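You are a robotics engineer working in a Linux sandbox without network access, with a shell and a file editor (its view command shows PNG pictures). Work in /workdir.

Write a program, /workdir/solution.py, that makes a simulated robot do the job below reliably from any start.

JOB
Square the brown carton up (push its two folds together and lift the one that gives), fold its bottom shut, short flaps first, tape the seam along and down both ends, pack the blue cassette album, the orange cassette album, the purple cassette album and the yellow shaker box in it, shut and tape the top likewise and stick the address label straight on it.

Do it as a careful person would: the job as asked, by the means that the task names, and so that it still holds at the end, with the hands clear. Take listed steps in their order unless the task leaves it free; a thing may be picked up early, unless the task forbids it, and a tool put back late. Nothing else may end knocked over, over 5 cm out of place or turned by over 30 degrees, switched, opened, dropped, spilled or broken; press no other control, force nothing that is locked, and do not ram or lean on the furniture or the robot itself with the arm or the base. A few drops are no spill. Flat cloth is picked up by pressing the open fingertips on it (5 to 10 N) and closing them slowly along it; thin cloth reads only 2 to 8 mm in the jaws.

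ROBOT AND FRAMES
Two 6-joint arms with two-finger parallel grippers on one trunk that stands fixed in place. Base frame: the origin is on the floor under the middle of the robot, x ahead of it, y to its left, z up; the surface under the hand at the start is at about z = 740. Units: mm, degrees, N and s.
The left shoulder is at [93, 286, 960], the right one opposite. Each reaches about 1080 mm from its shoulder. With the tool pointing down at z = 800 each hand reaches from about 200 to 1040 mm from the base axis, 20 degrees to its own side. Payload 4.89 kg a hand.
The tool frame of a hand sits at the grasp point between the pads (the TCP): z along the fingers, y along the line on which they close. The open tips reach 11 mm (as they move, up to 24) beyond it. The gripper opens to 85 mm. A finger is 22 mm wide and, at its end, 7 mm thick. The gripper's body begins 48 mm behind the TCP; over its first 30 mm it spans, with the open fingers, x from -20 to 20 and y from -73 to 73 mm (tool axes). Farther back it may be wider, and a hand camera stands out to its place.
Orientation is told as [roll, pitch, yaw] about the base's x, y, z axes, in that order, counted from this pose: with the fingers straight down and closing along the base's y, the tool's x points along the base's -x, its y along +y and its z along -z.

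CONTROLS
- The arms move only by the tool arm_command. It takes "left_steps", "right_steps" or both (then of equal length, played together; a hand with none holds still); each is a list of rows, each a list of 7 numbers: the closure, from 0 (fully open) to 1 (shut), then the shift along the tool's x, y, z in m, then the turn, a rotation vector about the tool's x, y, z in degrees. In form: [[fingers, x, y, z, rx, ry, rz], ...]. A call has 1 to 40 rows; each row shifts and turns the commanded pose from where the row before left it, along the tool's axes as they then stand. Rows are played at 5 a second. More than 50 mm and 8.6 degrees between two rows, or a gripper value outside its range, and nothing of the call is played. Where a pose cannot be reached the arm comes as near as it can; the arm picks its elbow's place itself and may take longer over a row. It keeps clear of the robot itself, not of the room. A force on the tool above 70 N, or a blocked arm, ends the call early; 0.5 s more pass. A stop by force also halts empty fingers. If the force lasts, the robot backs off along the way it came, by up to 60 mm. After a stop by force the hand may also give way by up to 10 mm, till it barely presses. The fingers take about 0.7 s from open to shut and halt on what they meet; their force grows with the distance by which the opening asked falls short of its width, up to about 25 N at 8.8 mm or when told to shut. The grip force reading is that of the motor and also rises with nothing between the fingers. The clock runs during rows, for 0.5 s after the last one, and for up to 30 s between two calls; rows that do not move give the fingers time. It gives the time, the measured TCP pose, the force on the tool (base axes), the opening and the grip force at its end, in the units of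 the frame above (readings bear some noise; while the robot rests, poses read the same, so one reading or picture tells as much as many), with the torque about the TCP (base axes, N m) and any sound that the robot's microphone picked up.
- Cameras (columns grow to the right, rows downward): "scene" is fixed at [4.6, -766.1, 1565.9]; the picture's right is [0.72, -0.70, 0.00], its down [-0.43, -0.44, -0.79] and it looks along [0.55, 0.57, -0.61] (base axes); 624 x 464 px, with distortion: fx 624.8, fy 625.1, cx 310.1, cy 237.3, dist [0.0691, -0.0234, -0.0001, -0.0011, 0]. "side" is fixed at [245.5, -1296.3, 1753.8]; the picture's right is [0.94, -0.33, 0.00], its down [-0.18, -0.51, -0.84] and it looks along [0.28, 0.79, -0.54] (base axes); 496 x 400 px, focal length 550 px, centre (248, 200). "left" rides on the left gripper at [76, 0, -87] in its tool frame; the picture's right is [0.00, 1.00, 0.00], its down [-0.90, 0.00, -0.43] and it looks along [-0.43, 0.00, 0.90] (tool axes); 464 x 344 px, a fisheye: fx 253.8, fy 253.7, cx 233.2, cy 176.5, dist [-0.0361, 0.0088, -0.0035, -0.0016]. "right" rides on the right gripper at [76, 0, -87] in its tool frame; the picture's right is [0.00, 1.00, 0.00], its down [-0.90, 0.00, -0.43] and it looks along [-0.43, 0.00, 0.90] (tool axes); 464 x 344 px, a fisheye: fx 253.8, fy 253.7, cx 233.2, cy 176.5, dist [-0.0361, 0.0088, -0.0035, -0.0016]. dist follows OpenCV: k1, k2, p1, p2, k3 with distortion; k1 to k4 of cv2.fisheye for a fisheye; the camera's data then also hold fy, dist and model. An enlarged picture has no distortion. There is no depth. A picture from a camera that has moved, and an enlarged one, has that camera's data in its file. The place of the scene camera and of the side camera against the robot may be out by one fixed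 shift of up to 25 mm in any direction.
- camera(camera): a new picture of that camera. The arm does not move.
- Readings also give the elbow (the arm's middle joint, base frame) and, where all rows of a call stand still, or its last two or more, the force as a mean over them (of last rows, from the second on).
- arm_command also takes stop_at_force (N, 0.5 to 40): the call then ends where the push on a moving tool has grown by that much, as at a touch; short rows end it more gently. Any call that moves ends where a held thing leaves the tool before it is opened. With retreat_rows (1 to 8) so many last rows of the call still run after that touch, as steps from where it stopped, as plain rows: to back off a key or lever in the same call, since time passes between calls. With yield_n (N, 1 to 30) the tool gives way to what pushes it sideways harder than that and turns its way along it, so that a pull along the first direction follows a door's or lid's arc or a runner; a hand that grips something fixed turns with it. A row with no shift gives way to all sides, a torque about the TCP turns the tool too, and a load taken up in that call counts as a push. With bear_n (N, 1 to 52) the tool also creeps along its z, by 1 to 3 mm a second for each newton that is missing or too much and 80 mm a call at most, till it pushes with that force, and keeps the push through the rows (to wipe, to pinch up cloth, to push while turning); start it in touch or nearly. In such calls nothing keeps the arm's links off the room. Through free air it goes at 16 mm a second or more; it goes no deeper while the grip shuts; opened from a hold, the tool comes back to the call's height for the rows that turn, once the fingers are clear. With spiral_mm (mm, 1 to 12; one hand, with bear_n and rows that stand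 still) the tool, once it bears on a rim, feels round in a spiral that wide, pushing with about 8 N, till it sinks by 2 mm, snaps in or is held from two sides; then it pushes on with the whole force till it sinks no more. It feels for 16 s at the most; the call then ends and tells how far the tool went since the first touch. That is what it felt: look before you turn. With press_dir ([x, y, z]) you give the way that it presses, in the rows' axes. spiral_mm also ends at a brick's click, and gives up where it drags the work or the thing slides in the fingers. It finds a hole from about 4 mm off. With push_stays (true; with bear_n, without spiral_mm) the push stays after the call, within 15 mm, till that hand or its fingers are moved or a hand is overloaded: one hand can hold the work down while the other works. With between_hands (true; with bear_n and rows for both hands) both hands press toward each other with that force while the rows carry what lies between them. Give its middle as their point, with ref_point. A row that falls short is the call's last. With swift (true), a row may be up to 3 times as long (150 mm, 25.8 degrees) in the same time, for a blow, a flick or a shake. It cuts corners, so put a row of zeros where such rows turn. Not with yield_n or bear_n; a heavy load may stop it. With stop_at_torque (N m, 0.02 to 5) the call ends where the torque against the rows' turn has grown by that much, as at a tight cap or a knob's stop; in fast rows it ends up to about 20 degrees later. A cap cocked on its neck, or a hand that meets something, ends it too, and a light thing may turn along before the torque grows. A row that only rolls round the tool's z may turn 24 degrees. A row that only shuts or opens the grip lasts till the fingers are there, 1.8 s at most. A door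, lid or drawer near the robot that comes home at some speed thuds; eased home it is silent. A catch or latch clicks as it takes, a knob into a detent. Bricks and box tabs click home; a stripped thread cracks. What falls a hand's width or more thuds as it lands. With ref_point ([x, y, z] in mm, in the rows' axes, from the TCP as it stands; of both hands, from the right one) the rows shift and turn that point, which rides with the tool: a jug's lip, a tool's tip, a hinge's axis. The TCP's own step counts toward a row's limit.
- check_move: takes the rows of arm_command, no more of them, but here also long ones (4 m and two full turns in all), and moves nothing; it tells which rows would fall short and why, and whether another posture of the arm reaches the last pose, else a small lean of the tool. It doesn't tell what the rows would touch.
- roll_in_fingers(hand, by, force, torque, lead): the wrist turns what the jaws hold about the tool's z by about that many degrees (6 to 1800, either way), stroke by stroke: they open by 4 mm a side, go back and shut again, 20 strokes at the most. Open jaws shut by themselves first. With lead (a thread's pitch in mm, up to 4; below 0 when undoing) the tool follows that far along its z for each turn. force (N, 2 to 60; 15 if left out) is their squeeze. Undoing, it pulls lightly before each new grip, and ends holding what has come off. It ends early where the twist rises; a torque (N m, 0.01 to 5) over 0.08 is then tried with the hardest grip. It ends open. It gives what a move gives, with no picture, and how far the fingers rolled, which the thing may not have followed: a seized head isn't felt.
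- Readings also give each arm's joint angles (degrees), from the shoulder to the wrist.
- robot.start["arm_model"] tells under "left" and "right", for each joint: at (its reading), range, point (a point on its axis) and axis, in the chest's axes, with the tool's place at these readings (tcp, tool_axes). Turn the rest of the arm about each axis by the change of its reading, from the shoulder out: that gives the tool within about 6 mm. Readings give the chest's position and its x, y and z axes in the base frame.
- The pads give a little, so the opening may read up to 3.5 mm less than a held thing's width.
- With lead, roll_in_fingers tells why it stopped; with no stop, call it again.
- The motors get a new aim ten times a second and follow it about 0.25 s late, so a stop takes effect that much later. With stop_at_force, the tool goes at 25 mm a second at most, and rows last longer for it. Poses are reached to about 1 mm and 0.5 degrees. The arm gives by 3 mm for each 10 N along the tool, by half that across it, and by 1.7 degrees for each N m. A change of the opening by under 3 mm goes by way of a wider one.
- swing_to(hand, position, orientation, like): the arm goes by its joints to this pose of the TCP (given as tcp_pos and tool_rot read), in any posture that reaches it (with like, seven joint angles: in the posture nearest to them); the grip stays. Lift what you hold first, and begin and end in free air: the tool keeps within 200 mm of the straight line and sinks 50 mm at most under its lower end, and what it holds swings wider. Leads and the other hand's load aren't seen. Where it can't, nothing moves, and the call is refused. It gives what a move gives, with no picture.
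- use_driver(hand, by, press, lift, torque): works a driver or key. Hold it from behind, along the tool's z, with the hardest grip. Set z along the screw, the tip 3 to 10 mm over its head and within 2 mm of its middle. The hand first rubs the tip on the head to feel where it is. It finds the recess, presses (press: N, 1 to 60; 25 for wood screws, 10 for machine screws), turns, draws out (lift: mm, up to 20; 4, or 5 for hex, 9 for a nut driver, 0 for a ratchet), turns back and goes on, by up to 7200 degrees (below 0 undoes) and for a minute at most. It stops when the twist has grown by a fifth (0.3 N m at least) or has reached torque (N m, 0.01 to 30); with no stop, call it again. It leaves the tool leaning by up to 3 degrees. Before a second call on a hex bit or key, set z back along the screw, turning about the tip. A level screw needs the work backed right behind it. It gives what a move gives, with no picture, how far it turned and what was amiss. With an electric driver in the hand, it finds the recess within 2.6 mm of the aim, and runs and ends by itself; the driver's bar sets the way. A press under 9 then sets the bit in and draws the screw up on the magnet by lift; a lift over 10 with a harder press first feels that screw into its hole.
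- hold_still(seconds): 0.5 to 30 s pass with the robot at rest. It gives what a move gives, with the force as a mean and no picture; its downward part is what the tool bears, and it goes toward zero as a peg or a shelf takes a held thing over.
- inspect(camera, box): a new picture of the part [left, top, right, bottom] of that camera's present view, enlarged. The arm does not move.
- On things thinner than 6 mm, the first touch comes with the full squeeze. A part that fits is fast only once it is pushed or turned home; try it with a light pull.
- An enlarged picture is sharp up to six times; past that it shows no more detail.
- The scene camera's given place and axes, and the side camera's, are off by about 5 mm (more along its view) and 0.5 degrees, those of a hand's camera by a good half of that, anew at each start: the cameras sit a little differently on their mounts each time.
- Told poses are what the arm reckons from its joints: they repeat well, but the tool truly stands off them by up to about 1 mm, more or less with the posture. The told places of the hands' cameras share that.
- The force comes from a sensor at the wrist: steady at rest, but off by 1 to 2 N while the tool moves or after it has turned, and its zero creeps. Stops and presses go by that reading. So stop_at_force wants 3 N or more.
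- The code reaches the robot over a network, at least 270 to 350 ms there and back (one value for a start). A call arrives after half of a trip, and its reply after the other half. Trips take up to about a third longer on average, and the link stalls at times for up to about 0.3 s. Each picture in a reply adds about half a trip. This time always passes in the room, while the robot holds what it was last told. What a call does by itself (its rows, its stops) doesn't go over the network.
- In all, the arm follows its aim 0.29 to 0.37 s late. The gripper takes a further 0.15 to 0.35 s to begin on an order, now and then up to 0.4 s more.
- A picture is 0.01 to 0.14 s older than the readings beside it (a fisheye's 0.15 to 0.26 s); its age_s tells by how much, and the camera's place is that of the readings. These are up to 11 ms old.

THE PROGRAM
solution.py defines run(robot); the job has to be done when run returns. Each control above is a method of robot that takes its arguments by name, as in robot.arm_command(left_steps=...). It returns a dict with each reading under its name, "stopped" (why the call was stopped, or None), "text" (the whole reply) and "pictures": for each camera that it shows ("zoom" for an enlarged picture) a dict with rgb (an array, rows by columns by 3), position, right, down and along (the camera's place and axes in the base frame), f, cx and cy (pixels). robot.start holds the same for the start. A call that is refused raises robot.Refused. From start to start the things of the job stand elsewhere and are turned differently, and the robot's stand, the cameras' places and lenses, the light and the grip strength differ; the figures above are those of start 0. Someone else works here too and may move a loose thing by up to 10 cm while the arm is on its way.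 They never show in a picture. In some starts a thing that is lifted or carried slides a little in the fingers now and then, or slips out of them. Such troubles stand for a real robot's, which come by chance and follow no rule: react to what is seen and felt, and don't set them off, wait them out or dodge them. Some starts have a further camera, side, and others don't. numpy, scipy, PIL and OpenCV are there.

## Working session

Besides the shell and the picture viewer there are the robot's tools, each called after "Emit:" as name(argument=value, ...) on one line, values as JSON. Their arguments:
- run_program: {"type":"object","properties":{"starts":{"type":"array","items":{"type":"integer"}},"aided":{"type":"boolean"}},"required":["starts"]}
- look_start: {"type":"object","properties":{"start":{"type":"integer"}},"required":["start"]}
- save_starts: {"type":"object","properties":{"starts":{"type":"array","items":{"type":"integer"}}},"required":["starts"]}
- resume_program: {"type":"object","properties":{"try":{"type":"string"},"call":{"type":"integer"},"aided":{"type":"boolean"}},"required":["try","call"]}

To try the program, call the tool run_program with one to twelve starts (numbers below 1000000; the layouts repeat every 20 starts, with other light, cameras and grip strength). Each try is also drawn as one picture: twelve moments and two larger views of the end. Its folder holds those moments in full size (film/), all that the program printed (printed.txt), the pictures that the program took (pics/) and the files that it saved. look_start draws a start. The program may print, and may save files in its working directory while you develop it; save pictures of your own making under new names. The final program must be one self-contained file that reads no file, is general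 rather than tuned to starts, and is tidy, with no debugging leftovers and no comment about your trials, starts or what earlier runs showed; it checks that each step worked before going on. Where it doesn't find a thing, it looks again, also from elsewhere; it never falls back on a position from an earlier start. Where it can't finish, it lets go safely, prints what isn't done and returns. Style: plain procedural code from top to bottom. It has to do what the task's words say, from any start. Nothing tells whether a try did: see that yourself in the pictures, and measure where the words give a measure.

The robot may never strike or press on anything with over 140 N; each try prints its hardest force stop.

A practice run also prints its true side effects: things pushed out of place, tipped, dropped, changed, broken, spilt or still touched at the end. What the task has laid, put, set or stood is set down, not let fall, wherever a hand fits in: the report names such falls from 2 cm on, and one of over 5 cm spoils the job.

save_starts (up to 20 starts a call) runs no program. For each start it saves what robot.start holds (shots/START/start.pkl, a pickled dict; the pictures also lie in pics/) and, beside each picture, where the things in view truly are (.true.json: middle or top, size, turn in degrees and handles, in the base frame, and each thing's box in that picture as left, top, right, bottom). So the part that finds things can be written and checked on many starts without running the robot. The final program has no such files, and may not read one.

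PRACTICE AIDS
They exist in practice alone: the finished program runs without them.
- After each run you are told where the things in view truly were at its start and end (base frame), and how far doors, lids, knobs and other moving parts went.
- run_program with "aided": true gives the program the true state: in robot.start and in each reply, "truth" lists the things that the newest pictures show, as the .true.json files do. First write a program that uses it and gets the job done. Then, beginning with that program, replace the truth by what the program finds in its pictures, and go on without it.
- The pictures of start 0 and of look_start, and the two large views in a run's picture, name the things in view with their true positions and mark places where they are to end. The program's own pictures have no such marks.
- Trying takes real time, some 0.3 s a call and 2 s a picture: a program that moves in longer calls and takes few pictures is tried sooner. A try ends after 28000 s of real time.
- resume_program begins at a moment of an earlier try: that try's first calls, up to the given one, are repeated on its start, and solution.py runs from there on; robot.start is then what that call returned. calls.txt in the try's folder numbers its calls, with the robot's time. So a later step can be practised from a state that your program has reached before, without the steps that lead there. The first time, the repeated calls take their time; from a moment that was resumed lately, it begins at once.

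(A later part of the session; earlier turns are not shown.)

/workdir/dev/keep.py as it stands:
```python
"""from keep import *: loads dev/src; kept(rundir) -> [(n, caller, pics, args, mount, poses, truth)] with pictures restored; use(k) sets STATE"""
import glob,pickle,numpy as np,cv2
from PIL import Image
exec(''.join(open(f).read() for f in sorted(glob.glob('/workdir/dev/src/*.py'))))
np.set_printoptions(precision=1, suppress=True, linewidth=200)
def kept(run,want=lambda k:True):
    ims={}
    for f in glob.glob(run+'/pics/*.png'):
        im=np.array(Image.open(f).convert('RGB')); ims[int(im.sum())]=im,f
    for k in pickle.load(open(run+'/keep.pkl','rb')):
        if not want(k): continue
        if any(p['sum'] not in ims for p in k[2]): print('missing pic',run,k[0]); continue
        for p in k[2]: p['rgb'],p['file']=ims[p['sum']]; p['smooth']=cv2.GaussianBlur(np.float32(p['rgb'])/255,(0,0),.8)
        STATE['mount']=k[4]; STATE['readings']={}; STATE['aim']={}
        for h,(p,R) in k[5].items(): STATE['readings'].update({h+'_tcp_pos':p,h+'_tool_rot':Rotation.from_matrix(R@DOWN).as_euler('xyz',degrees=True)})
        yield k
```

Emit:
run_program(starts=[152,153,154,155,156,157,158,159,160,161])

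```text
start 152: the program ran to its end; ended at 973 s after 370 calls; force stops 0; side effects: none; picture: runs/085_start152/film.png
truly, at the start (base frame, mm): brown carton middle [614.0, 19.0, 742.0], turned -99.0 degrees; blue cassette album middle [600.0, 306.0, 780.0], turned -89.0 degrees; brown carton inside top [573.0, 25.0, 821.0], turned -99.0 degrees; orange cassette album middle [674.0, 310.0, 780.0], turned -87.0 degrees; purple cassette album middle [748.0, 314.0, 780.0], turned -85.0 degrees; yellow shaker box middle [523.0, 292.0, 778.0], turned -83.0 degrees; address label middle [507.0, -328.0, 819.0], turned -92.0 degrees; brown carton back wall middle [589.0, -134.0, 751.0], turned to 178.0 degrees (shut 90.0, open 0.0); brown carton back bottom flap middle [503.0, -120.0, 751.0], turned to 0.0 degrees (shut 90.0, open 0.0); brown carton right bottom flap middle [501.0, -158.0, 744.0], turned to -0.0 degrees (shut 90.0, open 0.0); order tray middle [640.0, 308.0, 746.0], turned -87.0 degrees; brown carton back top flap middle [676.0, -148.0, 751.0], turned to 0.0 degrees (shut 90.0, open 0.0); brown carton front bottom flap middle [528.0, 33.0, 742.0], turned to 0.0 degrees (shut 90.0, open 0.0); brown carton right top flap middle [666.0, -185.0, 744.0], turned to -0.0 degrees (shut 90.0, open 0.0); brown carton left bottom flap middle [538.0, 69.0, 748.0], turned to 0.0 degrees (shut 90.0, open 0.0); brown carton left wall middle [620.0, 56.0, 748.0], turned to 2.0 degrees (shut 90.0, open 0.0)
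truly, at the end (base frame, mm): brown carton middle [569.0, -70.0, 790.0], turned 152.0 degrees; blue cassette album middle [676.0, -49.0, 783.0], turned -118.0 degrees; brown carton inside top [606.0, 0.0, 748.0], turned 152.0 degrees; orange cassette album middle [524.0, 31.0, 783.0], turned -117.0 degrees; purple cassette album middle [581.0, 1.0, 781.0], turned -117.0 degrees; yellow shaker box middle [632.0, -13.0, 780.0], turned -27.0 degrees; address label middle [566.0, -23.0, 840.0], turned -118.0 degrees; label feeder middle [533.0, -328.0, 781.0], turned -91.0 degrees; red tape gun middle [574.0, -466.0, 773.0], turned -2.0 degrees; packing tray middle [590.0, -402.0, 744.0], turned -92.0 degrees; order tray middle [640.0, 308.0, 746.0], turned -87.0 degrees; brown carton right top flap middle [536.0, 38.0, 834.0], turned to 89.7 degrees (shut 90.0, open 0.0); brown carton front top flap middle [588.0, -35.0, 838.0], turned to 89.8 degrees (shut 90.0, open 0.0)
truly, parts that move: brown carton back wall turns from 90 (shut) to 0 (open) degrees: 178 at the start, 54.6 to 178 on the way, 91.7 at the end; brown carton back bottom flap turns from 90 (shut) to 0 (open) degrees: 0 at the start, -1.2 to 90.3 on the way, 90 at the end; brown carton right bottom flap turns from 90 (shut) to 0 (open) degrees: -0 at the start, -0.1 to 90.2 on the way, 89.7 at the end; brown carton back top flap turns from 90 (shut) to 0 (open) degrees: 0 at the start, -0.6 to 90.3 on the way, 89.7 at the end; brown carton front bottom flap turns from 90 (shut) to 0 (open) degrees: 0 at the start, -7.5 to 90.3 on the way, 90 at the end; brown carton right top flap turns from 90 (shut) to 0 (open) degrees: -0 at the start, -0 to 91.3 on the way, 89.7 at the end; brown carton left bottom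 flap turns from 90 (shut) to 0 (open) degrees: 0 at the start, -1.1 to 90.2 on the way, 89.7 at the end; brown carton left wall turns from 90 (shut) to 0 (open) degrees: 2 at the start, 2 to 125.4 on the way, 88.3 at the end

start 153: the program ran to its end; ended at 925 s after 355 calls; force stops 0; side effects: none; picture: runs/085_start153/film.png
truly, at the start (base frame, mm): brown carton middle [515.0, 160.0, 742.0], turned -90.0 degrees; blue cassette album middle [474.0, 419.0, 780.0], turned -97.0 degrees; brown carton inside top [473.0, 160.0, 821.0], turned -90.0 degrees; orange cassette album middle [548.0, 412.0, 780.0], turned -95.0 degrees; purple cassette album middle [622.0, 406.0, 780.0], turned -93.0 degrees; yellow shaker box middle [396.0, 415.0, 778.0], turned -91.0 degrees; address label middle [432.0, -219.0, 819.0], turned -93.0 degrees; brown carton back wall middle [516.0, 5.0, 751.0], turned to 178.0 degrees (shut 90.0, open 0.0); brown carton back bottom flap middle [428.0, 5.0, 751.0], turned to 0.0 degrees (shut 90.0, open 0.0); brown carton right bottom flap middle [432.0, -33.0, 744.0], turned to -0.0 degrees (shut 90.0, open 0.0); brown carton right wall middle [516.0, -33.0, 744.0], turned to 2.0 degrees (shut 90.0, open 0.0); brown carton back top flap middle [603.0, 5.0, 751.0], turned to 0.0 degrees (shut 90.0, open 0.0); brown carton right top flap middle [600.0, -32.0, 744.0], turned to -0.0 degrees (shut 90.0, open 0.0); brown carton front bottom flap middle [428.0, 160.0, 742.0], turned to 0.0 degrees (shut 90.0, open 0.0); brown carton left bottom flap middle [432.0, 197.0, 748.0], turned to 0.0 degrees (shut 90.0, open 0.0); brown carton left wall middle [515.0, 197.0, 748.0], turned to 2.0 degrees (shut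 90.0, open 0.0)
truly, at the end (base frame, mm): brown carton middle [519.0, -1.0, 790.0], turned 152.0 degrees; blue cassette album middle [625.0, 23.0, 783.0], turned -117.0 degrees; brown carton inside top [556.0, 69.0, 748.0], turned 152.0 degrees; orange cassette album middle [474.0, 100.0, 783.0], turned -117.0 degrees; purple cassette album middle [529.0, 72.0, 781.0], turned -116.0 degrees; yellow shaker box middle [580.0, 57.0, 780.0], turned -26.0 degrees; address label middle [518.0, 56.0, 840.0], turned -120.0 degrees; red tape gun middle [495.0, -362.0, 773.0], turned -4.0 degrees; order tray middle [514.0, 415.0, 746.0], turned -95.0 degrees; packing tray middle [513.0, -295.0, 744.0], turned -93.0 degrees; label feeder middle [458.0, -220.0, 781.0], turned -93.0 degrees; brown carton back top flap middle [569.0, 107.0, 838.0], turned to 89.7 degrees (shut 90.0, open 0.0); brown carton right top flap middle [485.0, 108.0, 834.0], turned to 89.7 degrees (shut 90.0, open 0.0); brown carton back wall middle [587.0, 142.0, 790.0], turned to 92.4 degrees (shut 90.0, open 0.0); brown carton right wall middle [450.0, 125.0, 790.0], turned to 87.6 degrees (shut 90.0, open 0.0); purple patch plug middle [738.0, -479.0, 751.0], turned -90.0 degrees
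truly, parts that move: brown carton back wall turns from 90 (shut) to 0 (open) degrees: 178 at the start, 54.4 to 178 on the way, 92.4 at the end; brown carton back bottom flap turns from 90 (shut) to 0 (open) degrees: 0 at the start, 0 to 90.3 on the way, 90 at the end; brown carton right bottom flap turns from 90 (shut) to 0 (open) degrees: -0 at the start, -1.4 to 90 on the way, 89.7 at the end; brown carton right wall turns from 90 (shut) to 0 (open) degrees: 2 at the start, 2 to 125.6 on the way, 87.6 at the end; brown carton back top flap turns from 90 (shut) to 0 (open) degrees: 0 at the start, -1 to 90.3 on the way, 89.7 at the end; brown carton right top flap turns from 90 (shut) to 0 (open) degrees: -0 at the start, -0.3 to 91.2 on the way, 89.7 at the end; brown carton front bottom flap turns from 90 (shut) to 0 (open) degrees: 0 at the start, -6.5 to 90.3 on the way, 90 at the end; brown carton left bottom flap turns from 90 (shut) to 0 (open) degrees: 0 at the start, -0.5 to 90.2 on the way, 89.7 at the end

start 154: the program ran to its end; ended at 956 s after 367 calls; force stops 0; side effects: none; picture: runs/085_start154/film.png
truly, at the start (base frame, mm): brown carton middle [691.0, 15.0, 742.0], turned -89.0 degrees; blue cassette album middle [710.0, 399.0, 780.0], turned 149.0 degrees; brown carton inside top [648.0, 14.0, 821.0], turned -89.0 degrees; orange cassette album middle [675.0, 334.0, 780.0], turned 151.0 degrees; purple cassette album middle [639.0, 269.0, 780.0], turned 153.0 degrees; yellow shaker box middle [739.0, 472.0, 778.0], turned 155.0 degrees; address label middle [614.0, -344.0, 819.0], turned -90.0 degrees; brown carton back bottom flap middle [606.0, -142.0, 751.0], turned to 0.0 degrees (shut 90.0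, open 0.0); order tray middle [691.0, 364.0, 746.0], turned 151.0 degrees; brown carton back wall middle [694.0, -140.0, 751.0], turned to 178.0 degrees (shut 90.0, open 0.0); brown carton right wall middle [695.0, -178.0, 744.0], turned to 2.0 degrees (shut 90.0, open 0.0); brown carton front bottom flap middle [603.0, 13.0, 742.0], turned to 0.0 degrees (shut 90.0, open 0.0); label feeder middle [640.0, -344.0, 781.0], turned -90.0 degrees; brown carton left bottom flap middle [606.0, 51.0, 748.0], turned to 0.0 degrees (shut 90.0, open 0.0); brown carton back top flap middle [781.0, -138.0, 751.0], turned to 0.0 degrees (shut 90.0, open 0.0); brown carton left wall middle [690.0, 53.0, 748.0], turned to 2.0 degrees (shut 90.0, open 0.0)
truly, at the end (base frame, mm): brown carton middle [595.0, -69.0, 790.0], turned 152.0 degrees; blue cassette album middle [702.0, -48.0, 783.0], turned 62.0 degrees; brown carton inside top [633.0, 1.0, 748.0], turned 152.0 degrees; orange cassette album middle [551.0, 34.0, 783.0], turned 63.0 degrees; purple cassette album middle [608.0, 4.0, 781.0], turned 63.0 degrees; yellow shaker box middle [658.0, -12.0, 780.0], turned -117.0 degrees; address label middle [593.0, -21.0, 840.0], turned -119.0 degrees; label feeder middle [640.0, -344.0, 781.0], turned -90.0 degrees; red tape gun middle [685.0, -482.0, 773.0], turned 0.0 degrees; order tray middle [691.0, 364.0, 746.0], turned 151.0 degrees; packing tray middle [699.0, -416.0, 744.0], turned -90.0 degrees; brown carton right top flap middle [563.0, 40.0, 834.0], turned to 89.7 degrees (shut 90.0, open 0.0)
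truly, parts that move: brown carton back bottom flap turns from 90 (shut) to 0 (open) degrees: 0 at the start, -0.8 to 90.1 on the way, 90 at the end; brown carton back wall turns from 90 (shut) to 0 (open) degrees: 178 at the start, 54.8 to 178 on the way, 91.7 at the end; brown carton right wall turns from 90 (shut) to 0 (open) degrees: 2 at the start, 2 to 125.2 on the way, 88.3 at the end; brown carton front bottom flap turns from 90 (shut) to 0 (open) degrees: 0 at the start, -7 to 90.3 on the way, 90 at the end; brown carton left bottom flap turns from 90 (shut) to 0 (open) degrees: 0 at the start, -0.2 to 90 on the way, 89.7 at the end; brown carton back top flap turns from 90 (shut) to 0 (open) degrees: 0 at the start, -1.9 to 90.3 on the way, 89.7 at the end; brown carton left wall turns from 90 (shut) to 0 (open) degrees: 2 at the start, 2 to 125.2 on the way, 88.3 at the end; brown carton right top flap turns from 90 (shut) to 0 (open) degrees: -0 at the start, -0.5 to 90.8 on the way, 89.7 at the end

start 155: the program ran to its end; ended at 921 s after 351 calls; force stops 0; side effects: none; picture: runs/085_start155/film.png
truly, at the start (base frame, mm): brown carton middle [610.0, 129.0, 742.0], turned -105.0 degrees; blue cassette album middle [581.0, 367.0, 780.0], turned -95.0 degrees; brown carton inside top [569.0, 141.0, 821.0], turned -105.0 degrees; orange cassette album middle [655.0, 364.0, 780.0], turned -93.0 degrees; purple cassette album middle [729.0, 360.0, 780.0], turned -91.0 degrees; yellow shaker box middle [503.0, 360.0, 778.0], turned -89.0 degrees; address label middle [508.0, -260.0, 819.0], turned -92.0 degrees; brown carton back wall middle [568.0, -20.0, 751.0], turned to 178.0 degrees (shut 90.0, open 0.0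); brown carton right wall middle [558.0, -56.0, 744.0], turned to 2.0 degrees (shut 90.0, open 0.0); brown carton right top flap middle [639.0, -78.0, 744.0], turned to -0.0 degrees (shut 90.0, open 0.0); brown carton back top flap middle [653.0, -43.0, 751.0], turned to 0.0 degrees (shut 90.0, open 0.0); brown carton right bottom flap middle [478.0, -34.0, 744.0], turned to -0.0 degrees (shut 90.0, open 0.0); brown carton back bottom flap middle [484.0, 4.0, 751.0], turned to 0.0 degrees (shut 90.0, open 0.0); order tray middle [621.0, 365.0, 746.0], turned -93.0 degrees; label feeder middle [534.0, -261.0, 781.0], turned -92.0 degrees; brown carton left bottom flap middle [539.0, 188.0, 748.0], turned to 0.0 degrees (shut 90.0, open 0.0)
truly, at the end (base frame, mm): brown carton middle [570.0, -25.0, 790.0], turned 151.0 degrees; blue cassette album middle [677.0, -8.0, 783.0], turned -119.0 degrees; brown carton inside top [608.0, 44.0, 748.0], turned 151.0 degrees; orange cassette album middle [530.0, 77.0, 783.0], turned -118.0 degrees; purple cassette album middle [587.0, 48.0, 781.0], turned -119.0 degrees; yellow shaker box middle [638.0, 32.0, 780.0], turned -29.0 degrees; address label middle [571.0, 23.0, 840.0], turned -119.0 degrees; red tape gun middle [581.0, -402.0, 773.0], turned -4.0 degrees; label feeder middle [534.0, -261.0, 781.0], turned -92.0 degrees; packing tray middle [590.0, -335.0, 744.0], turned -92.0 degrees; order tray middle [621.0, 365.0, 746.0], turned -93.0 degrees; brown carton right top flap middle [540.0, 81.0, 834.0], turned to 89.7 degrees (shut 90.0, open 0.0); brown carton back top flap middle [628.0, 79.0, 838.0], turned to 89.8 degrees (shut 90.0, open 0.0); brown carton right wall middle [506.0, 101.0, 790.0], turned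 to 90.2 degrees (shut 90.0, open 0.0); brown carton back wall middle [647.0, 114.0, 790.0], turned to 89.8 degrees (shut 90.0, open 0.0)
truly, parts that move: brown carton back wall turns from 90 (shut) to 0 (open) degrees: 178 at the start, 55 to 178 on the way, 89.8 at the end; brown carton right wall turns from 90 (shut) to 0 (open) degrees: 2 at the start, 2 to 125 on the way, 90.2 at the end; brown carton right top flap turns from 90 (shut) to 0 (open) degrees: -0 at the start, -0 to 92 on the way, 89.7 at the end; brown carton back top flap turns from 90 (shut) to 0 (open) degrees: 0 at the start, -3.2 to 90.3 on the way, 89.8 at the end; brown carton right bottom flap turns from 90 (shut) to 0 (open) degrees: -0 at the start, -0.2 to 90 on the way, 89.7 at the end; brown carton back bottom flap turns from 90 (shut) to 0 (open) degrees: 0 at the start, 0 to 90.3 on the way, 90 at the end; brown carton left bottom flap turns from 90 (shut) to 0 (open) degrees: 0 at the start, -0.3 to 90 on the way, 89.7 at the end; brown carton left wall turns from 90 (shut) to 0 (open) degrees: 2 at the start, 2 to 125 on the way, 90.2 at the end

start 156: the program ran to its end; ended at 999 s after 385 calls; force stops 0; side effects: none; picture: runs/085_start156/film.png
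truly, at the start (base frame, mm): brown carton middle [587.0, 152.0, 742.0], turned -77.0 degrees; blue cassette album middle [567.0, 551.0, 780.0], turned -162.0 degrees; brown carton inside top [546.0, 143.0, 821.0], turned -77.0 degrees; orange cassette album middle [592.0, 482.0, 780.0], turned -160.0 degrees; purple cassette album middle [616.0, 412.0, 780.0], turned -158.0 degrees; yellow shaker box middle [531.0, 621.0, 778.0], turned -156.0 degrees; address label middle [505.0, -219.0, 819.0], turned -88.0 degrees; order tray middle [580.0, 514.0, 746.0], turned -160.0 degrees; brown carton back bottom flap middle [535.0, -18.0, 751.0], turned to 0.0 degrees (shut 90.0, open 0.0); brown carton right bottom flap middle [547.0, -54.0, 744.0], turned to -0.0 degrees (shut 90.0, open 0.0); brown carton front bottom flap middle [501.0, 133.0, 742.0], turned to 0.0 degrees (shut 90.0, open 0.0); brown carton back wall middle [621.0, 1.0, 751.0], turned to 178.0 degrees (shut 90.0, open 0.0); brown carton left bottom flap middle [497.0, 170.0, 748.0], turned to 0.0 degrees (shut 90.0, open 0.0); brown carton right wall middle [629.0, -36.0, 744.0], turned to 2.0 degrees (shut 90.0, open 0.0); label feeder middle [531.0, -218.0, 781.0], turned -88.0 degrees; brown carton left wall middle [578.0, 189.0, 748.0], turned to 2.0 degrees (shut 90.0, open 0.0)
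truly, at the end (base frame, mm): brown carton middle [572.0, 12.0, 790.0], turned 152.0 degrees; blue cassette album middle [677.0, 34.0, 783.0], turned -117.0 degrees; brown carton inside top [609.0, 83.0, 748.0], turned 152.0 degrees; orange cassette album middle [526.0, 115.0, 783.0], turned -117.0 degrees; purple cassette album middle [584.0, 86.0, 781.0], turned -116.0 degrees; yellow shaker box middle [635.0, 71.0, 780.0], turned -116.0 degrees; address label middle [571.0, 64.0, 840.0], turned -121.0 degrees; red tape gun middle [579.0, -356.0, 773.0], turned 0.0 degrees; label feeder middle [531.0, -218.0, 781.0], turned -88.0 degrees; order tray middle [580.0, 514.0, 746.0], turned -160.0 degrees; packing tray middle [592.0, -288.0, 744.0], turned -88.0 degrees; brown carton right top flap middle [538.0, 121.0, 834.0], turned to 89.7 degrees (shut 90.0, open 0.0); brown carton back top flap middle [623.0, 120.0, 838.0], turned to 89.9 degrees (shut 90.0, open 0.0); brown carton right wall middle [503.0, 138.0, 790.0], turned to 88.1 degrees (shut 90.0, open 0.0); brown carton back wall middle [641.0, 155.0, 790.0], turned to 91.9 degrees (shut 90.0, open 0.0); brown carton front top flap middle [590.0, 47.0, 838.0], turned to 90.0 degrees (shut 90.0, open 0.0)
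truly, parts that move: brown carton back bottom flap turns from 90 (shut) to 0 (open) degrees: 0 at the start, -0.1 to 90 on the way, 90 at the end; brown carton right bottom flap turns from 90 (shut) to 0 (open) degrees: -0 at the start, -0 to 90 on the way, 89.7 at the end; brown carton front bottom flap turns from 90 (shut) to 0 (open) degrees: 0 at the start, -7.4 to 90.3 on the way, 90 at the end; brown carton back wall turns from 90 (shut) to 0 (open) degrees: 178 at the start, 54.2 to 178 on the way, 91.9 at the end; brown carton left bottom flap turns from 90 (shut) to 0 (open) degrees: 0 at the start, -0.6 to 90 on the way, 89.7 at the end; brown carton right wall turns from 90 (shut) to 0 (open) degrees: 2 at the start, 2 to 125.8 on the way, 88.1 at the end; brown carton left wall turns from 90 (shut) to 0 (open) degrees: 2 at the start, 2 to 125.8 on the way, 88.1 at the end; brown carton left top flap turns from 90 (shut) to 0 (open) degrees: 0 at the start, -0.9 to 90.3 on the way, 89.7 at the end

start 157: the program ran to its end; ended at 929 s after 370 calls; force stops 0; side effects: none; picture: runs/085_start157/film.png
truly, at the start (base frame, mm): brown carton middle [520.0, 178.0, 742.0], turned -90.0 degrees; blue cassette album middle [608.0, 402.0, 780.0], turned 89.0 degrees; brown carton inside top [477.0, 178.0, 821.0], turned -90.0 degrees; orange cassette album middle [534.0, 402.0, 780.0], turned 91.0 degrees; purple cassette album middle [460.0, 401.0, 780.0], turned 93.0 degrees; yellow shaker box middle [686.0, 413.0, 778.0], turned 95.0 degrees; address label middle [474.0, -188.0, 819.0], turned -90.0 degrees; brown carton back wall middle [520.0, 23.0, 751.0], turned to 178.0 degrees (shut 90.0, open 0.0); brown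 carton back top flap middle [607.0, 23.0, 751.0], turned to 0.0 degrees (shut 90.0, open 0.0); brown carton right wall middle [520.0, -15.0, 744.0], turned to 2.0 degrees (shut 90.0, open 0.0); brown carton right top flap middle [603.0, -15.0, 744.0], turned to -0.0 degrees (shut 90.0, open 0.0); label feeder middle [500.0, -188.0, 781.0], turned -90.0 degrees; order tray middle [568.0, 402.0, 746.0], turned 91.0 degrees; brown carton back bottom flap middle [432.0, 23.0, 751.0], turned to 0.0 degrees (shut 90.0, open 0.0); brown carton right bottom flap middle [436.0, -15.0, 744.0], turned to -0.0 degrees (shut 90.0, open 0.0); brown carton left bottom flap middle [436.0, 216.0, 748.0], turned to 0.0 degrees (shut 90.0, open 0.0)
truly, at the end (base frame, mm): brown carton middle [523.0, 3.0, 790.0], turned 152.0 degrees; blue cassette album middle [629.0, 25.0, 783.0], turned 62.0 degrees; brown carton inside top [560.0, 73.0, 748.0], turned 152.0 degrees; orange cassette album middle [477.0, 105.0, 783.0], turned 63.0 degrees; purple cassette album middle [536.0, 78.0, 781.0], turned 63.0 degrees; yellow shaker box middle [586.0, 63.0, 780.0], turned 153.0 degrees; address label middle [520.0, 54.0, 840.0], turned -117.0 degrees; red tape gun middle [539.0, -323.0, 773.0], turned 1.0 degrees; order tray middle [568.0, 402.0, 746.0], turned 91.0 degrees; packing tray middle [559.0, -260.0, 744.0], turned -90.0 degrees; label feeder middle [500.0, -188.0, 781.0], turned -90.0 degrees; brown carton right top flap middle [489.0, 113.0, 834.0], turned to 89.7 degrees (shut 90.0, open 0.0); brown carton back top flap middle [573.0, 112.0, 838.0], turned to 89.8 degrees (shut 90.0, open 0.0); brown carton back wall middle [591.0, 146.0, 790.0], turned to 92.5 degrees (shut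 90.0, open 0.0); brown carton right wall middle [454.0, 130.0, 790.0], turned to 87.5 degrees (shut 90.0, open 0.0); purple patch plug middle [788.0, -429.0, 751.0], turned -90.0 degrees
truly, parts that move: brown carton back wall turns from 90 (shut) to 0 (open) degrees: 178 at the start, 54.5 to 178 on the way, 92.5 at the end; brown carton back top flap turns from 90 (shut) to 0 (open) degrees: 0 at the start, -4 to 90.3 on the way, 89.8 at the end; brown carton right wall turns from 90 (shut) to 0 (open) degrees: 2 at the start, 2 to 125.5 on the way, 87.5 at the end; brown carton right top flap turns from 90 (shut) to 0 (open) degrees: -0 at the start, -0.9 to 91.7 on the way, 89.7 at the end; brown carton back bottom flap turns from 90 (shut) to 0 (open) degrees: 0 at the start, -1.2 to 90.2 on the way, 90 at the end; brown carton right bottom flap turns from 90 (shut) to 0 (open) degrees: -0 at the start, -2.4 to 90.3 on the way, 89.7 at the end; brown carton left bottom flap turns from 90 (shut) to 0 (open) degrees: 0 at the start, -0.1 to 90.5 on the way, 89.7 at the end; brown carton left top flap turns from 90 (shut) to 0 (open) degrees: 0 at the start, -1.4 to 91 on the way, 89.7 at the end

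start 158: the program ran to its end; ended at 951 s after 367 calls; force stops 0; side effects: none; picture: runs/085_start158/film.png
truly, at the start (base frame, mm): brown carton middle [672.0, 102.0, 742.0], turned -84.0 degrees; blue cassette album middle [684.0, 344.0, 780.0], turned -98.0 degrees; brown carton inside top [630.0, 98.0, 821.0], turned -84.0 degrees; orange cassette album middle [758.0, 336.0, 780.0], turned -96.0 degrees; purple cassette album middle [831.0, 329.0, 780.0], turned -94.0 degrees; yellow shaker box middle [605.0, 341.0, 778.0], turned -92.0 degrees; address label middle [603.0, -274.0, 819.0], turned -88.0 degrees; brown carton back bottom flap middle [601.0, -61.0, 751.0], turned to 0.0 degrees (shut 90.0, open 0.0); brown carton right bottom flap middle [609.0, -98.0, 744.0], turned to -0.0 degrees (shut 90.0, open 0.0); order tray middle [724.0, 340.0, 746.0], turned -96.0 degrees; brown carton back wall middle [688.0, -52.0, 751.0], turned to 178.0 degrees (shut 90.0, open 0.0); brown carton right wall middle [692.0, -89.0, 744.0], turned to 2.0 degrees (shut 90.0, open 0.0); label feeder middle [629.0, -274.0, 781.0], turned -88.0 degrees; brown carton front bottom flap middle [585.0, 93.0, 742.0], turned to 0.0 degrees (shut 90.0, open 0.0); brown carton left bottom flap middle [585.0, 131.0, 748.0], turned to 0.0 degrees (shut 90.0, open 0.0); brown carton back top flap middle [775.0, -43.0, 751.0], turned to 0.0 degrees (shut 90.0, open 0.0)
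truly, at the end (base frame, mm): brown carton middle [592.0, -35.0, 790.0], turned 152.0 degrees; blue cassette album middle [692.0, -14.0, 783.0], turned -120.0 degrees; brown carton inside top [629.0, 35.0, 748.0], turned 152.0 degrees; orange cassette album middle [545.0, 70.0, 783.0], turned -117.0 degrees; purple cassette album middle [603.0, 40.0, 781.0], turned -117.0 degrees; yellow shaker box middle [654.0, 24.0, 780.0], turned -27.0 degrees; address label middle [590.0, 13.0, 840.0], turned -118.0 degrees; label feeder middle [629.0, -274.0, 781.0], turned -88.0 degrees; red tape gun middle [681.0, -410.0, 773.0], turned 0.0 degrees; packing tray middle [691.0, -344.0, 744.0], turned -88.0 degrees; order tray middle [724.0, 340.0, 746.0], turned -96.0 degrees; brown carton right top flap middle [560.0, 74.0, 834.0], turned to 89.7 degrees (shut 90.0, open 0.0); brown carton right wall middle [524.0, 92.0, 790.0], turned to 88.2 degrees (shut 90.0, open 0.0); brown carton back top flap middle [644.0, 72.0, 838.0], turned to 89.7 degrees (shut 90.0, open 0.0); brown carton back wall middle [663.0, 107.0, 790.0], turned to 91.8 degrees (shut 90.0, open 0.0)
truly, parts that move: brown carton back bottom flap turns from 90 (shut) to 0 (open) degrees: 0 at the start, -1.5 to 90.3 on the way, 90 at the end; brown carton right bottom flap turns from 90 (shut) to 0 (open) degrees: -0 at the start, -1.1 to 90 on the way, 89.7 at the end; brown carton back wall turns from 90 (shut) to 0 (open) degrees: 178 at the start, 54.7 to 178 on the way, 91.8 at the end; brown carton right wall turns from 90 (shut) to 0 (open) degrees: 2 at the start, 2 to 125.3 on the way, 88.2 at the end; brown carton front bottom flap turns from 90 (shut) to 0 (open) degrees: 0 at the start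, -5.6 to 90.3 on the way, 90 at the end; brown carton left bottom flap turns from 90 (shut) to 0 (open) degrees: 0 at the start, -0.5 to 90.3 on the way, 89.7 at the end; brown carton back top flap turns from 90 (shut) to 0 (open) degrees: 0 at the start, -2.9 to 90.3 on the way, 89.7 at the end; brown carton left wall turns from 90 (shut) to 0 (open) degrees: 2 at the start, 2 to 125.3 on the way, 88.2 at the end

start 159: the program ran to its end; ended at 919 s after 365 calls; force stops 0; side effects: none; picture: runs/085_start159/film.png
truly, at the start (base frame, mm): brown carton middle [467.0, 188.0, 742.0], turned -71.0 degrees; blue cassette album middle [486.0, 550.0, 780.0], turned -169.0 degrees; brown carton inside top [427.0, 175.0, 821.0], turned -71.0 degrees; orange cassette album middle [504.0, 478.0, 780.0], turned -167.0 degrees; purple cassette album middle [521.0, 406.0, 780.0], turned -165.0 degrees; yellow shaker box middle [459.0, 624.0, 778.0], turned -163.0 degrees; address label middle [415.0, -183.0, 819.0], turned -90.0 degrees; brown carton back bottom flap middle [435.0, 13.0, 751.0], turned to 0.0 degrees (shut 90.0, open 0.0); brown carton front bottom flap middle [384.0, 160.0, 742.0], turned to 0.0 degrees (shut 90.0, open 0.0); brown carton right bottom flap middle [452.0, -21.0, 744.0], turned to -0.0 degrees (shut 90.0, open 0.0); brown carton left bottom flap middle [376.0, 196.0, 748.0], turned to 0.0 degrees (shut 90.0, open 0.0); brown carton back wall middle [518.0, 42.0, 751.0], turned to 178.0 degrees (shut 90.0, open 0.0); order tray middle [496.0, 511.0, 746.0], turned -167.0 degrees; brown carton right wall middle [531.0, 6.0, 744.0], turned to 2.0 degrees (shut 90.0, open 0.0); brown carton left wall middle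 [455.0, 224.0, 748.0], turned to 2.0 degrees (shut 90.0, open 0.0); label feeder middle [441.0, -183.0, 781.0], turned -90.0 degrees
truly, at the end (base frame, mm): brown carton middle [512.0, 1.0, 790.0], turned 152.0 degrees; blue cassette album middle [621.0, 20.0, 783.0], turned -118.0 degrees; brown carton inside top [549.0, 71.0, 748.0], turned 152.0 degrees; orange cassette album middle [469.0, 103.0, 783.0], turned -118.0 degrees; purple cassette album middle [529.0, 75.0, 781.0], turned -118.0 degrees; yellow shaker box middle [579.0, 59.0, 780.0], turned -28.0 degrees; address label middle [512.0, 49.0, 840.0], turned -118.0 degrees; red tape gun middle [482.0, -320.0, 773.0], turned 1.0 degrees; order tray middle [496.0, 511.0, 746.0], turned -167.0 degrees; packing tray middle [499.0, -255.0, 744.0], turned -90.0 degrees; label feeder middle [441.0, -183.0, 781.0], turned -90.0 degrees; brown carton back top flap middle [569.0, 106.0, 838.0], turned to 89.8 degrees (shut 90.0, open 0.0); brown carton right top flap middle [481.0, 107.0, 834.0], turned to 89.7 degrees (shut 90.0, open 0.0); brown carton back wall middle [588.0, 141.0, 790.0], turned to 89.7 degrees (shut 90.0, open 0.0); purple patch plug middle [738.0, -429.0, 751.0], turned -90.0 degrees; purple patch plug middle [738.0, -470.0, 751.0], turned -90.0 degrees
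truly, parts that move: brown carton back bottom flap turns from 90 (shut) to 0 (open) degrees: 0 at the start, 0 to 90.3 on the way, 90 at the end; brown carton front bottom flap turns from 90 (shut) to 0 (open) degrees: 0 at the start, -6.7 to 90.3 on the way, 90 at the end; brown carton right bottom flap turns from 90 (shut) to 0 (open) degrees: -0 at the start, -0.5 to 90.4 on the way, 89.7 at the end; brown carton left bottom flap turns from 90 (shut) to 0 (open) degrees: 0 at the start, -1 to 90.5 on the way, 89.7 at the end; brown carton back wall turns from 90 (shut) to 0 (open) degrees: 178 at the start, 54.2 to 178 on the way, 89.7 at the end; brown carton right wall turns from 90 (shut) to 0 (open) degrees: 2 at the start, 2 to 125.8 on the way, 90.3 at the end; brown carton left wall turns from 90 (shut) to 0 (open) degrees: 2 at the start, 2 to 125.9 on the way, 90.3 at the end; brown carton left top flap turns from 90 (shut) to 0 (open) degrees: 0 at the start, -1.9 to 90.8 on the way, 89.7 at the end

start 160: the program ran to its end; ended at 905 s after 358 calls; force stops 0; side effects: none; picture: runs/085_start160/film.png
truly, at the start (base frame, mm): blue cassette album middle [702.0, 277.0, 780.0], turned -88.0 degrees; brown carton inside top [673.0, 45.0, 821.0], turned -109.0 degrees; orange cassette album middle [776.0, 283.0, 780.0], turned -86.0 degrees; purple cassette album middle [850.0, 289.0, 780.0], turned -84.0 degrees; yellow shaker box middle [625.0, 261.0, 778.0], turned -82.0 degrees; address label middle [624.0, -338.0, 819.0], turned -90.0 degrees; brown carton right bottom flap middle [571.0, -124.0, 744.0], turned to -0.0 degrees (shut 90.0, open 0.0); brown carton back bottom flap middle [580.0, -87.0, 751.0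], turned to 0.0 degrees (shut 90.0, open 0.0); brown carton right wall middle [651.0, -151.0, 744.0], turned to 2.0 degrees (shut 90.0, open 0.0); brown carton back wall middle [663.0, -115.0, 751.0], turned to 178.0 degrees (shut 90.0, open 0.0); label feeder middle [650.0, -338.0, 781.0], turned -90.0 degrees; brown carton right top flap middle [730.0, -178.0, 744.0], turned to -0.0 degrees (shut 90.0, open 0.0); order tray middle [742.0, 280.0, 746.0], turned -86.0 degrees; brown carton back top flap middle [746.0, -143.0, 751.0], turned to 0.0 degrees (shut 90.0, open 0.0); brown carton front bottom flap middle [630.0, 60.0, 742.0], turned to 0.0 degrees (shut 90.0, open 0.0); brown carton left bottom flap middle [645.0, 94.0, 748.0], turned to 0.0 degrees (shut 90.0, open 0.0)
truly, at the end (base frame, mm): brown carton middle [593.0, -66.0, 790.0], turned 152.0 degrees; blue cassette album middle [696.0, -42.0, 783.0], turned -118.0 degrees; brown carton inside top [630.0, 4.0, 748.0], turned 152.0 degrees; orange cassette album middle [546.0, 37.0, 783.0], turned -118.0 degrees; yellow shaker box middle [656.0, -8.0, 780.0], turned -27.0 degrees; address label middle [592.0, -13.0, 841.0], turned -120.0 degrees; label feeder middle [650.0, -338.0, 781.0], turned -90.0 degrees; red tape gun middle [701.0, -477.0, 773.0], turned -2.0 degrees; packing tray middle [709.0, -410.0, 744.0], turned -90.0 degrees; order tray middle [742.0, 280.0, 746.0], turned -86.0 degrees; brown carton right top flap middle [561.0, 41.0, 834.0], turned to 89.7 degrees (shut 90.0, open 0.0)
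truly, parts that move: brown carton right bottom flap turns from 90 (shut) to 0 (open) degrees: -0 at the start, -0 to 89.9 on the way, 89.7 at the end; brown carton back bottom flap turns from 90 (shut) to 0 (open) degrees: 0 at the start, -0.9 to 90.1 on the way, 90 at the end; brown carton right wall turns from 90 (shut) to 0 (open) degrees: 2 at the start, 2 to 126.3 on the way, 89 at the end; brown carton back wall turns from 90 (shut) to 0 (open) degrees: 178 at the start, 53.7 to 178 on the way, 91 at the end; brown carton right top flap turns from 90 (shut) to 0 (open) degrees: -0 at the start, -3.1 to 91.8 on the way, 89.7 at the end; brown carton back top flap turns from 90 (shut) to 0 (open) degrees: 0 at the start, -1.5 to 90.3 on the way, 89.7 at the end; brown carton front bottom flap turns from 90 (shut) to 0 (open) degrees: 0 at the start, -6.7 to 90.2 on the way, 90 at the end; brown carton left bottom flap turns from 90 (shut) to 0 (open) degrees: 0 at the start, -0.2 to 90 on the way, 89.7 at the end

start 161: the program ran to its end; ended at 932 s after 365 calls; force stops 0; side effects: none; picture: runs/085_start161/film.png
truly, at the start (base frame, mm): brown carton middle [501.0, -4.0, 742.0], turned -105.0 degrees; blue cassette album middle [499.0, 251.0, 780.0], turned -78.0 degrees; brown carton inside top [460.0, 7.0, 821.0], turned -105.0 degrees; orange cassette album middle [571.0, 269.0, 780.0], turned -76.0 degrees; purple cassette album middle [642.0, 287.0, 780.0], turned -74.0 degrees; yellow shaker box middle [426.0, 222.0, 778.0], turned -72.0 degrees; address label middle [420.0, -386.0, 819.0], turned -93.0 degrees; brown carton back top flap middle [544.0, -177.0, 751.0], turned to 0.0 degrees (shut 90.0, open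 0.0); brown carton back wall middle [460.0, -153.0, 751.0], turned to 178.0 degrees (shut 90.0, open 0.0); brown carton right top flap middle [531.0, -212.0, 744.0], turned to -0.0 degrees (shut 90.0, open 0.0); red patch plug middle [738.0, 429.0, 751.0], turned -90.0 degrees; red patch plug middle [738.0, 469.0, 751.0], turned -90.0 degrees; brown carton right wall middle [450.0, -190.0, 744.0], turned to 2.0 degrees (shut 90.0, open 0.0); brown carton front top flap middle [585.0, -27.0, 742.0], turned to 0.0 degrees (shut 90.0, open 0.0); green patch plug middle [738.0, 511.0, 751.0], turned -90.0 degrees; brown carton left top flap middle [591.0, 10.0, 748.0], turned to 0.0 degrees (shut 90.0, open 0.0)
truly, at the end (base frame, mm): brown carton middle [513.0, -69.0, 790.0], turned 152.0 degrees; blue cassette album middle [624.0, -51.0, 783.0], turned -119.0 degrees; brown carton inside top [551.0, 1.0, 748.0], turned 152.0 degrees; orange cassette album middle [474.0, 33.0, 783.0], turned -119.0 degrees; purple cassette album middle [528.0, 0.0, 781.0], turned -119.0 degrees; yellow shaker box middle [580.0, -16.0, 780.0], turned -29.0 degrees; address label middle [512.0, -25.0, 840.0], turned -119.0 degrees; label feeder middle [446.0, -387.0, 781.0], turned -93.0 degrees; red tape gun middle [482.0, -528.0, 773.0], turned -4.0 degrees; packing tray middle [501.0, -463.0, 744.0], turned -93.0 degrees; order tray middle [538.0, 261.0, 746.0], turned -76.0 degrees; red patch plug middle [738.0, 429.0, 751.0], turned -90.0 degrees; red patch plug middle [738.0, 469.0, 751.0], turned -90.0 degrees; green patch plug middle [738.0, 511.0, 751.0], turned -90.0 degrees; green patch plug middle [738.0, 551.0, 751.0], turned -90.0 degrees; brown carton front top flap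 middle [532.0, -35.0, 838.0], turned to 89.8 degrees (shut 90.0, open 0.0)
truly, parts that move: brown carton back top flap turns from 90 (shut) to 0 (open) degrees: 0 at the start, -0.9 to 90.2 on the way, 89.7 at the end; brown carton back wall turns from 90 (shut) to 0 (open) degrees: 178 at the start, 54.6 to 178 on the way, 89.4 at the end; brown carton right top flap turns from 90 (shut) to 0 (open) degrees: -0 at the start, -0 to 91.3 on the way, 89.7 at the end; brown carton right wall turns from 90 (shut) to 0 (open) degrees: 2 at the start, 2 to 125.4 on the way, 90.6 at the end; brown carton front top flap turns from 90 (shut) to 0 (open) degrees: 0 at the start, -3.2 to 90.3 on the way, 89.8 at the end; brown carton left top flap turns from 90 (shut) to 0 (open) degrees: 0 at the start, -1.5 to 90.8 on the way, 89.7 at the end; brown carton left wall turns from 90 (shut) to 0 (open) degrees: 2 at the start, 2 to 125.4 on the way, 90.6 at the end; brown carton left bottom flap turns from 90 (shut) to 0 (open) degrees: 0 at the start, -1 to 90.3 on the way, 89.7 at the end
```

```bash
cd /workdir; for d in runs/085_*; do echo "$d: $(cat $d/printed.txt | head -3)"; done; cat dev/ends.py | head -30; python3 dev/strips.py runs/085_* 2>&1 | tail -12; python3 dev/ends.py runs/085_* 2>&1 | tail -12
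```

```text
runs/085_start152: 
runs/085_start153: 
runs/085_start154: 
runs/085_start155: 
runs/085_start156: 
runs/085_start157: 
runs/085_start158: 
runs/085_start159: 
runs/085_start160: 
runs/085_start161: 
import sys,glob,os,numpy as np,cv2
from PIL import Image
tiles=[]
for run in sys.argv[1:]:
    fs=sorted(f for f in glob.glob(run+'/pics/*.png') if 'left' in f or 'right' in f)
    hs=''.join('L' if 'left' in os.path.basename(f) else 'R' for f in fs)
    import re
    m=max(re.finditer('L+',hs),key=lambda m:len(m[0]))
    print(run[-11:],' '.join('%s%d'%(x[0][0],len(x[0])) for x in re.finditer('L+|R+',hs[12:])))
    for f in (fs[m.end()-1],fs[-1]):
        im=np.array(Image.open(f).convert('RGB'))[20:230,72:392].copy(); cv2.putText(im,run[-7:],(4,14),0,.5,(255,255,255)); tiles.append(im)
while len(tiles)%4: tiles.append(tiles[0]*0)
Image.fromarray(np.vstack([np.hstack(tiles[i:i+4]) for i in range(0,len(tiles),4)])).save('/tmp/ends.png')
tart156 bot c 10 ends [63, 61]
tart156 top c 15 ends [79, 89]
tart157 bot c 14 ends [54, 66]
tart157 top c 7 ends [62, 90]
tart158 bot c 12 ends [55, 57]
tart158 top c 11 ends [90, 90]
tart159 bot c 13 ends [60, 62]
tart159 top c 11 ends [84, 90]
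tart160 bot c 7 ends [64, 62]
tart160 top c 7 ends [90, 90]
tart161 bot c 6 ends [61, 62]
tart161 top c 11 ends [79, 86]
85_start152 L1 R1 L1 R1 L1 R1 L1 R1 L2 R8 L1 R1 L19 R8 L1 R1 L1 R2 L4
85_start153 L1 R1 L1 R1 L2 R8 L1 R1 L19 R8 L1 R1 L1 R2 L6
85_start154 L1 R1 L1 R1 L1 R1 L2 R8 L1 R1 L19 R8 L1 R1 L1 R2 L4
85_start155 L1 R1 L1 R1 L2 R8 L1 R1 L20 R8 L1 R1 L1 R3 L4
85_start156 L1 R1 L1 R1 L1 R1 L2 R8 L1 R1 L22 R8 L1 R1 L1 R3 L5
85_start157 L1 R1 L1 R1 L1 R1 L2 R8 L1 R1 L19 R8 L1 R1 L1 R3 L4
85_start158 L1 R1 L1 R1 L2 R8 L1 R1 L19 R8 L1 R1 L1 R3 L6
85_start159 L1 R1 L1 R1 L1 R1 L2 R8 L1 R1 L19 R8 L1 R1 L1 R2 L4
85_start160 L1 R1 L1 R1 L2 R8 L1 R1 L19 R8 L1 R1 L1 R2 L6
85_start161 L1 R1 L1 R1 L1 R1 L2 R8 L1 R1 L19 R8 L1 R1 L1 R2 L4
```

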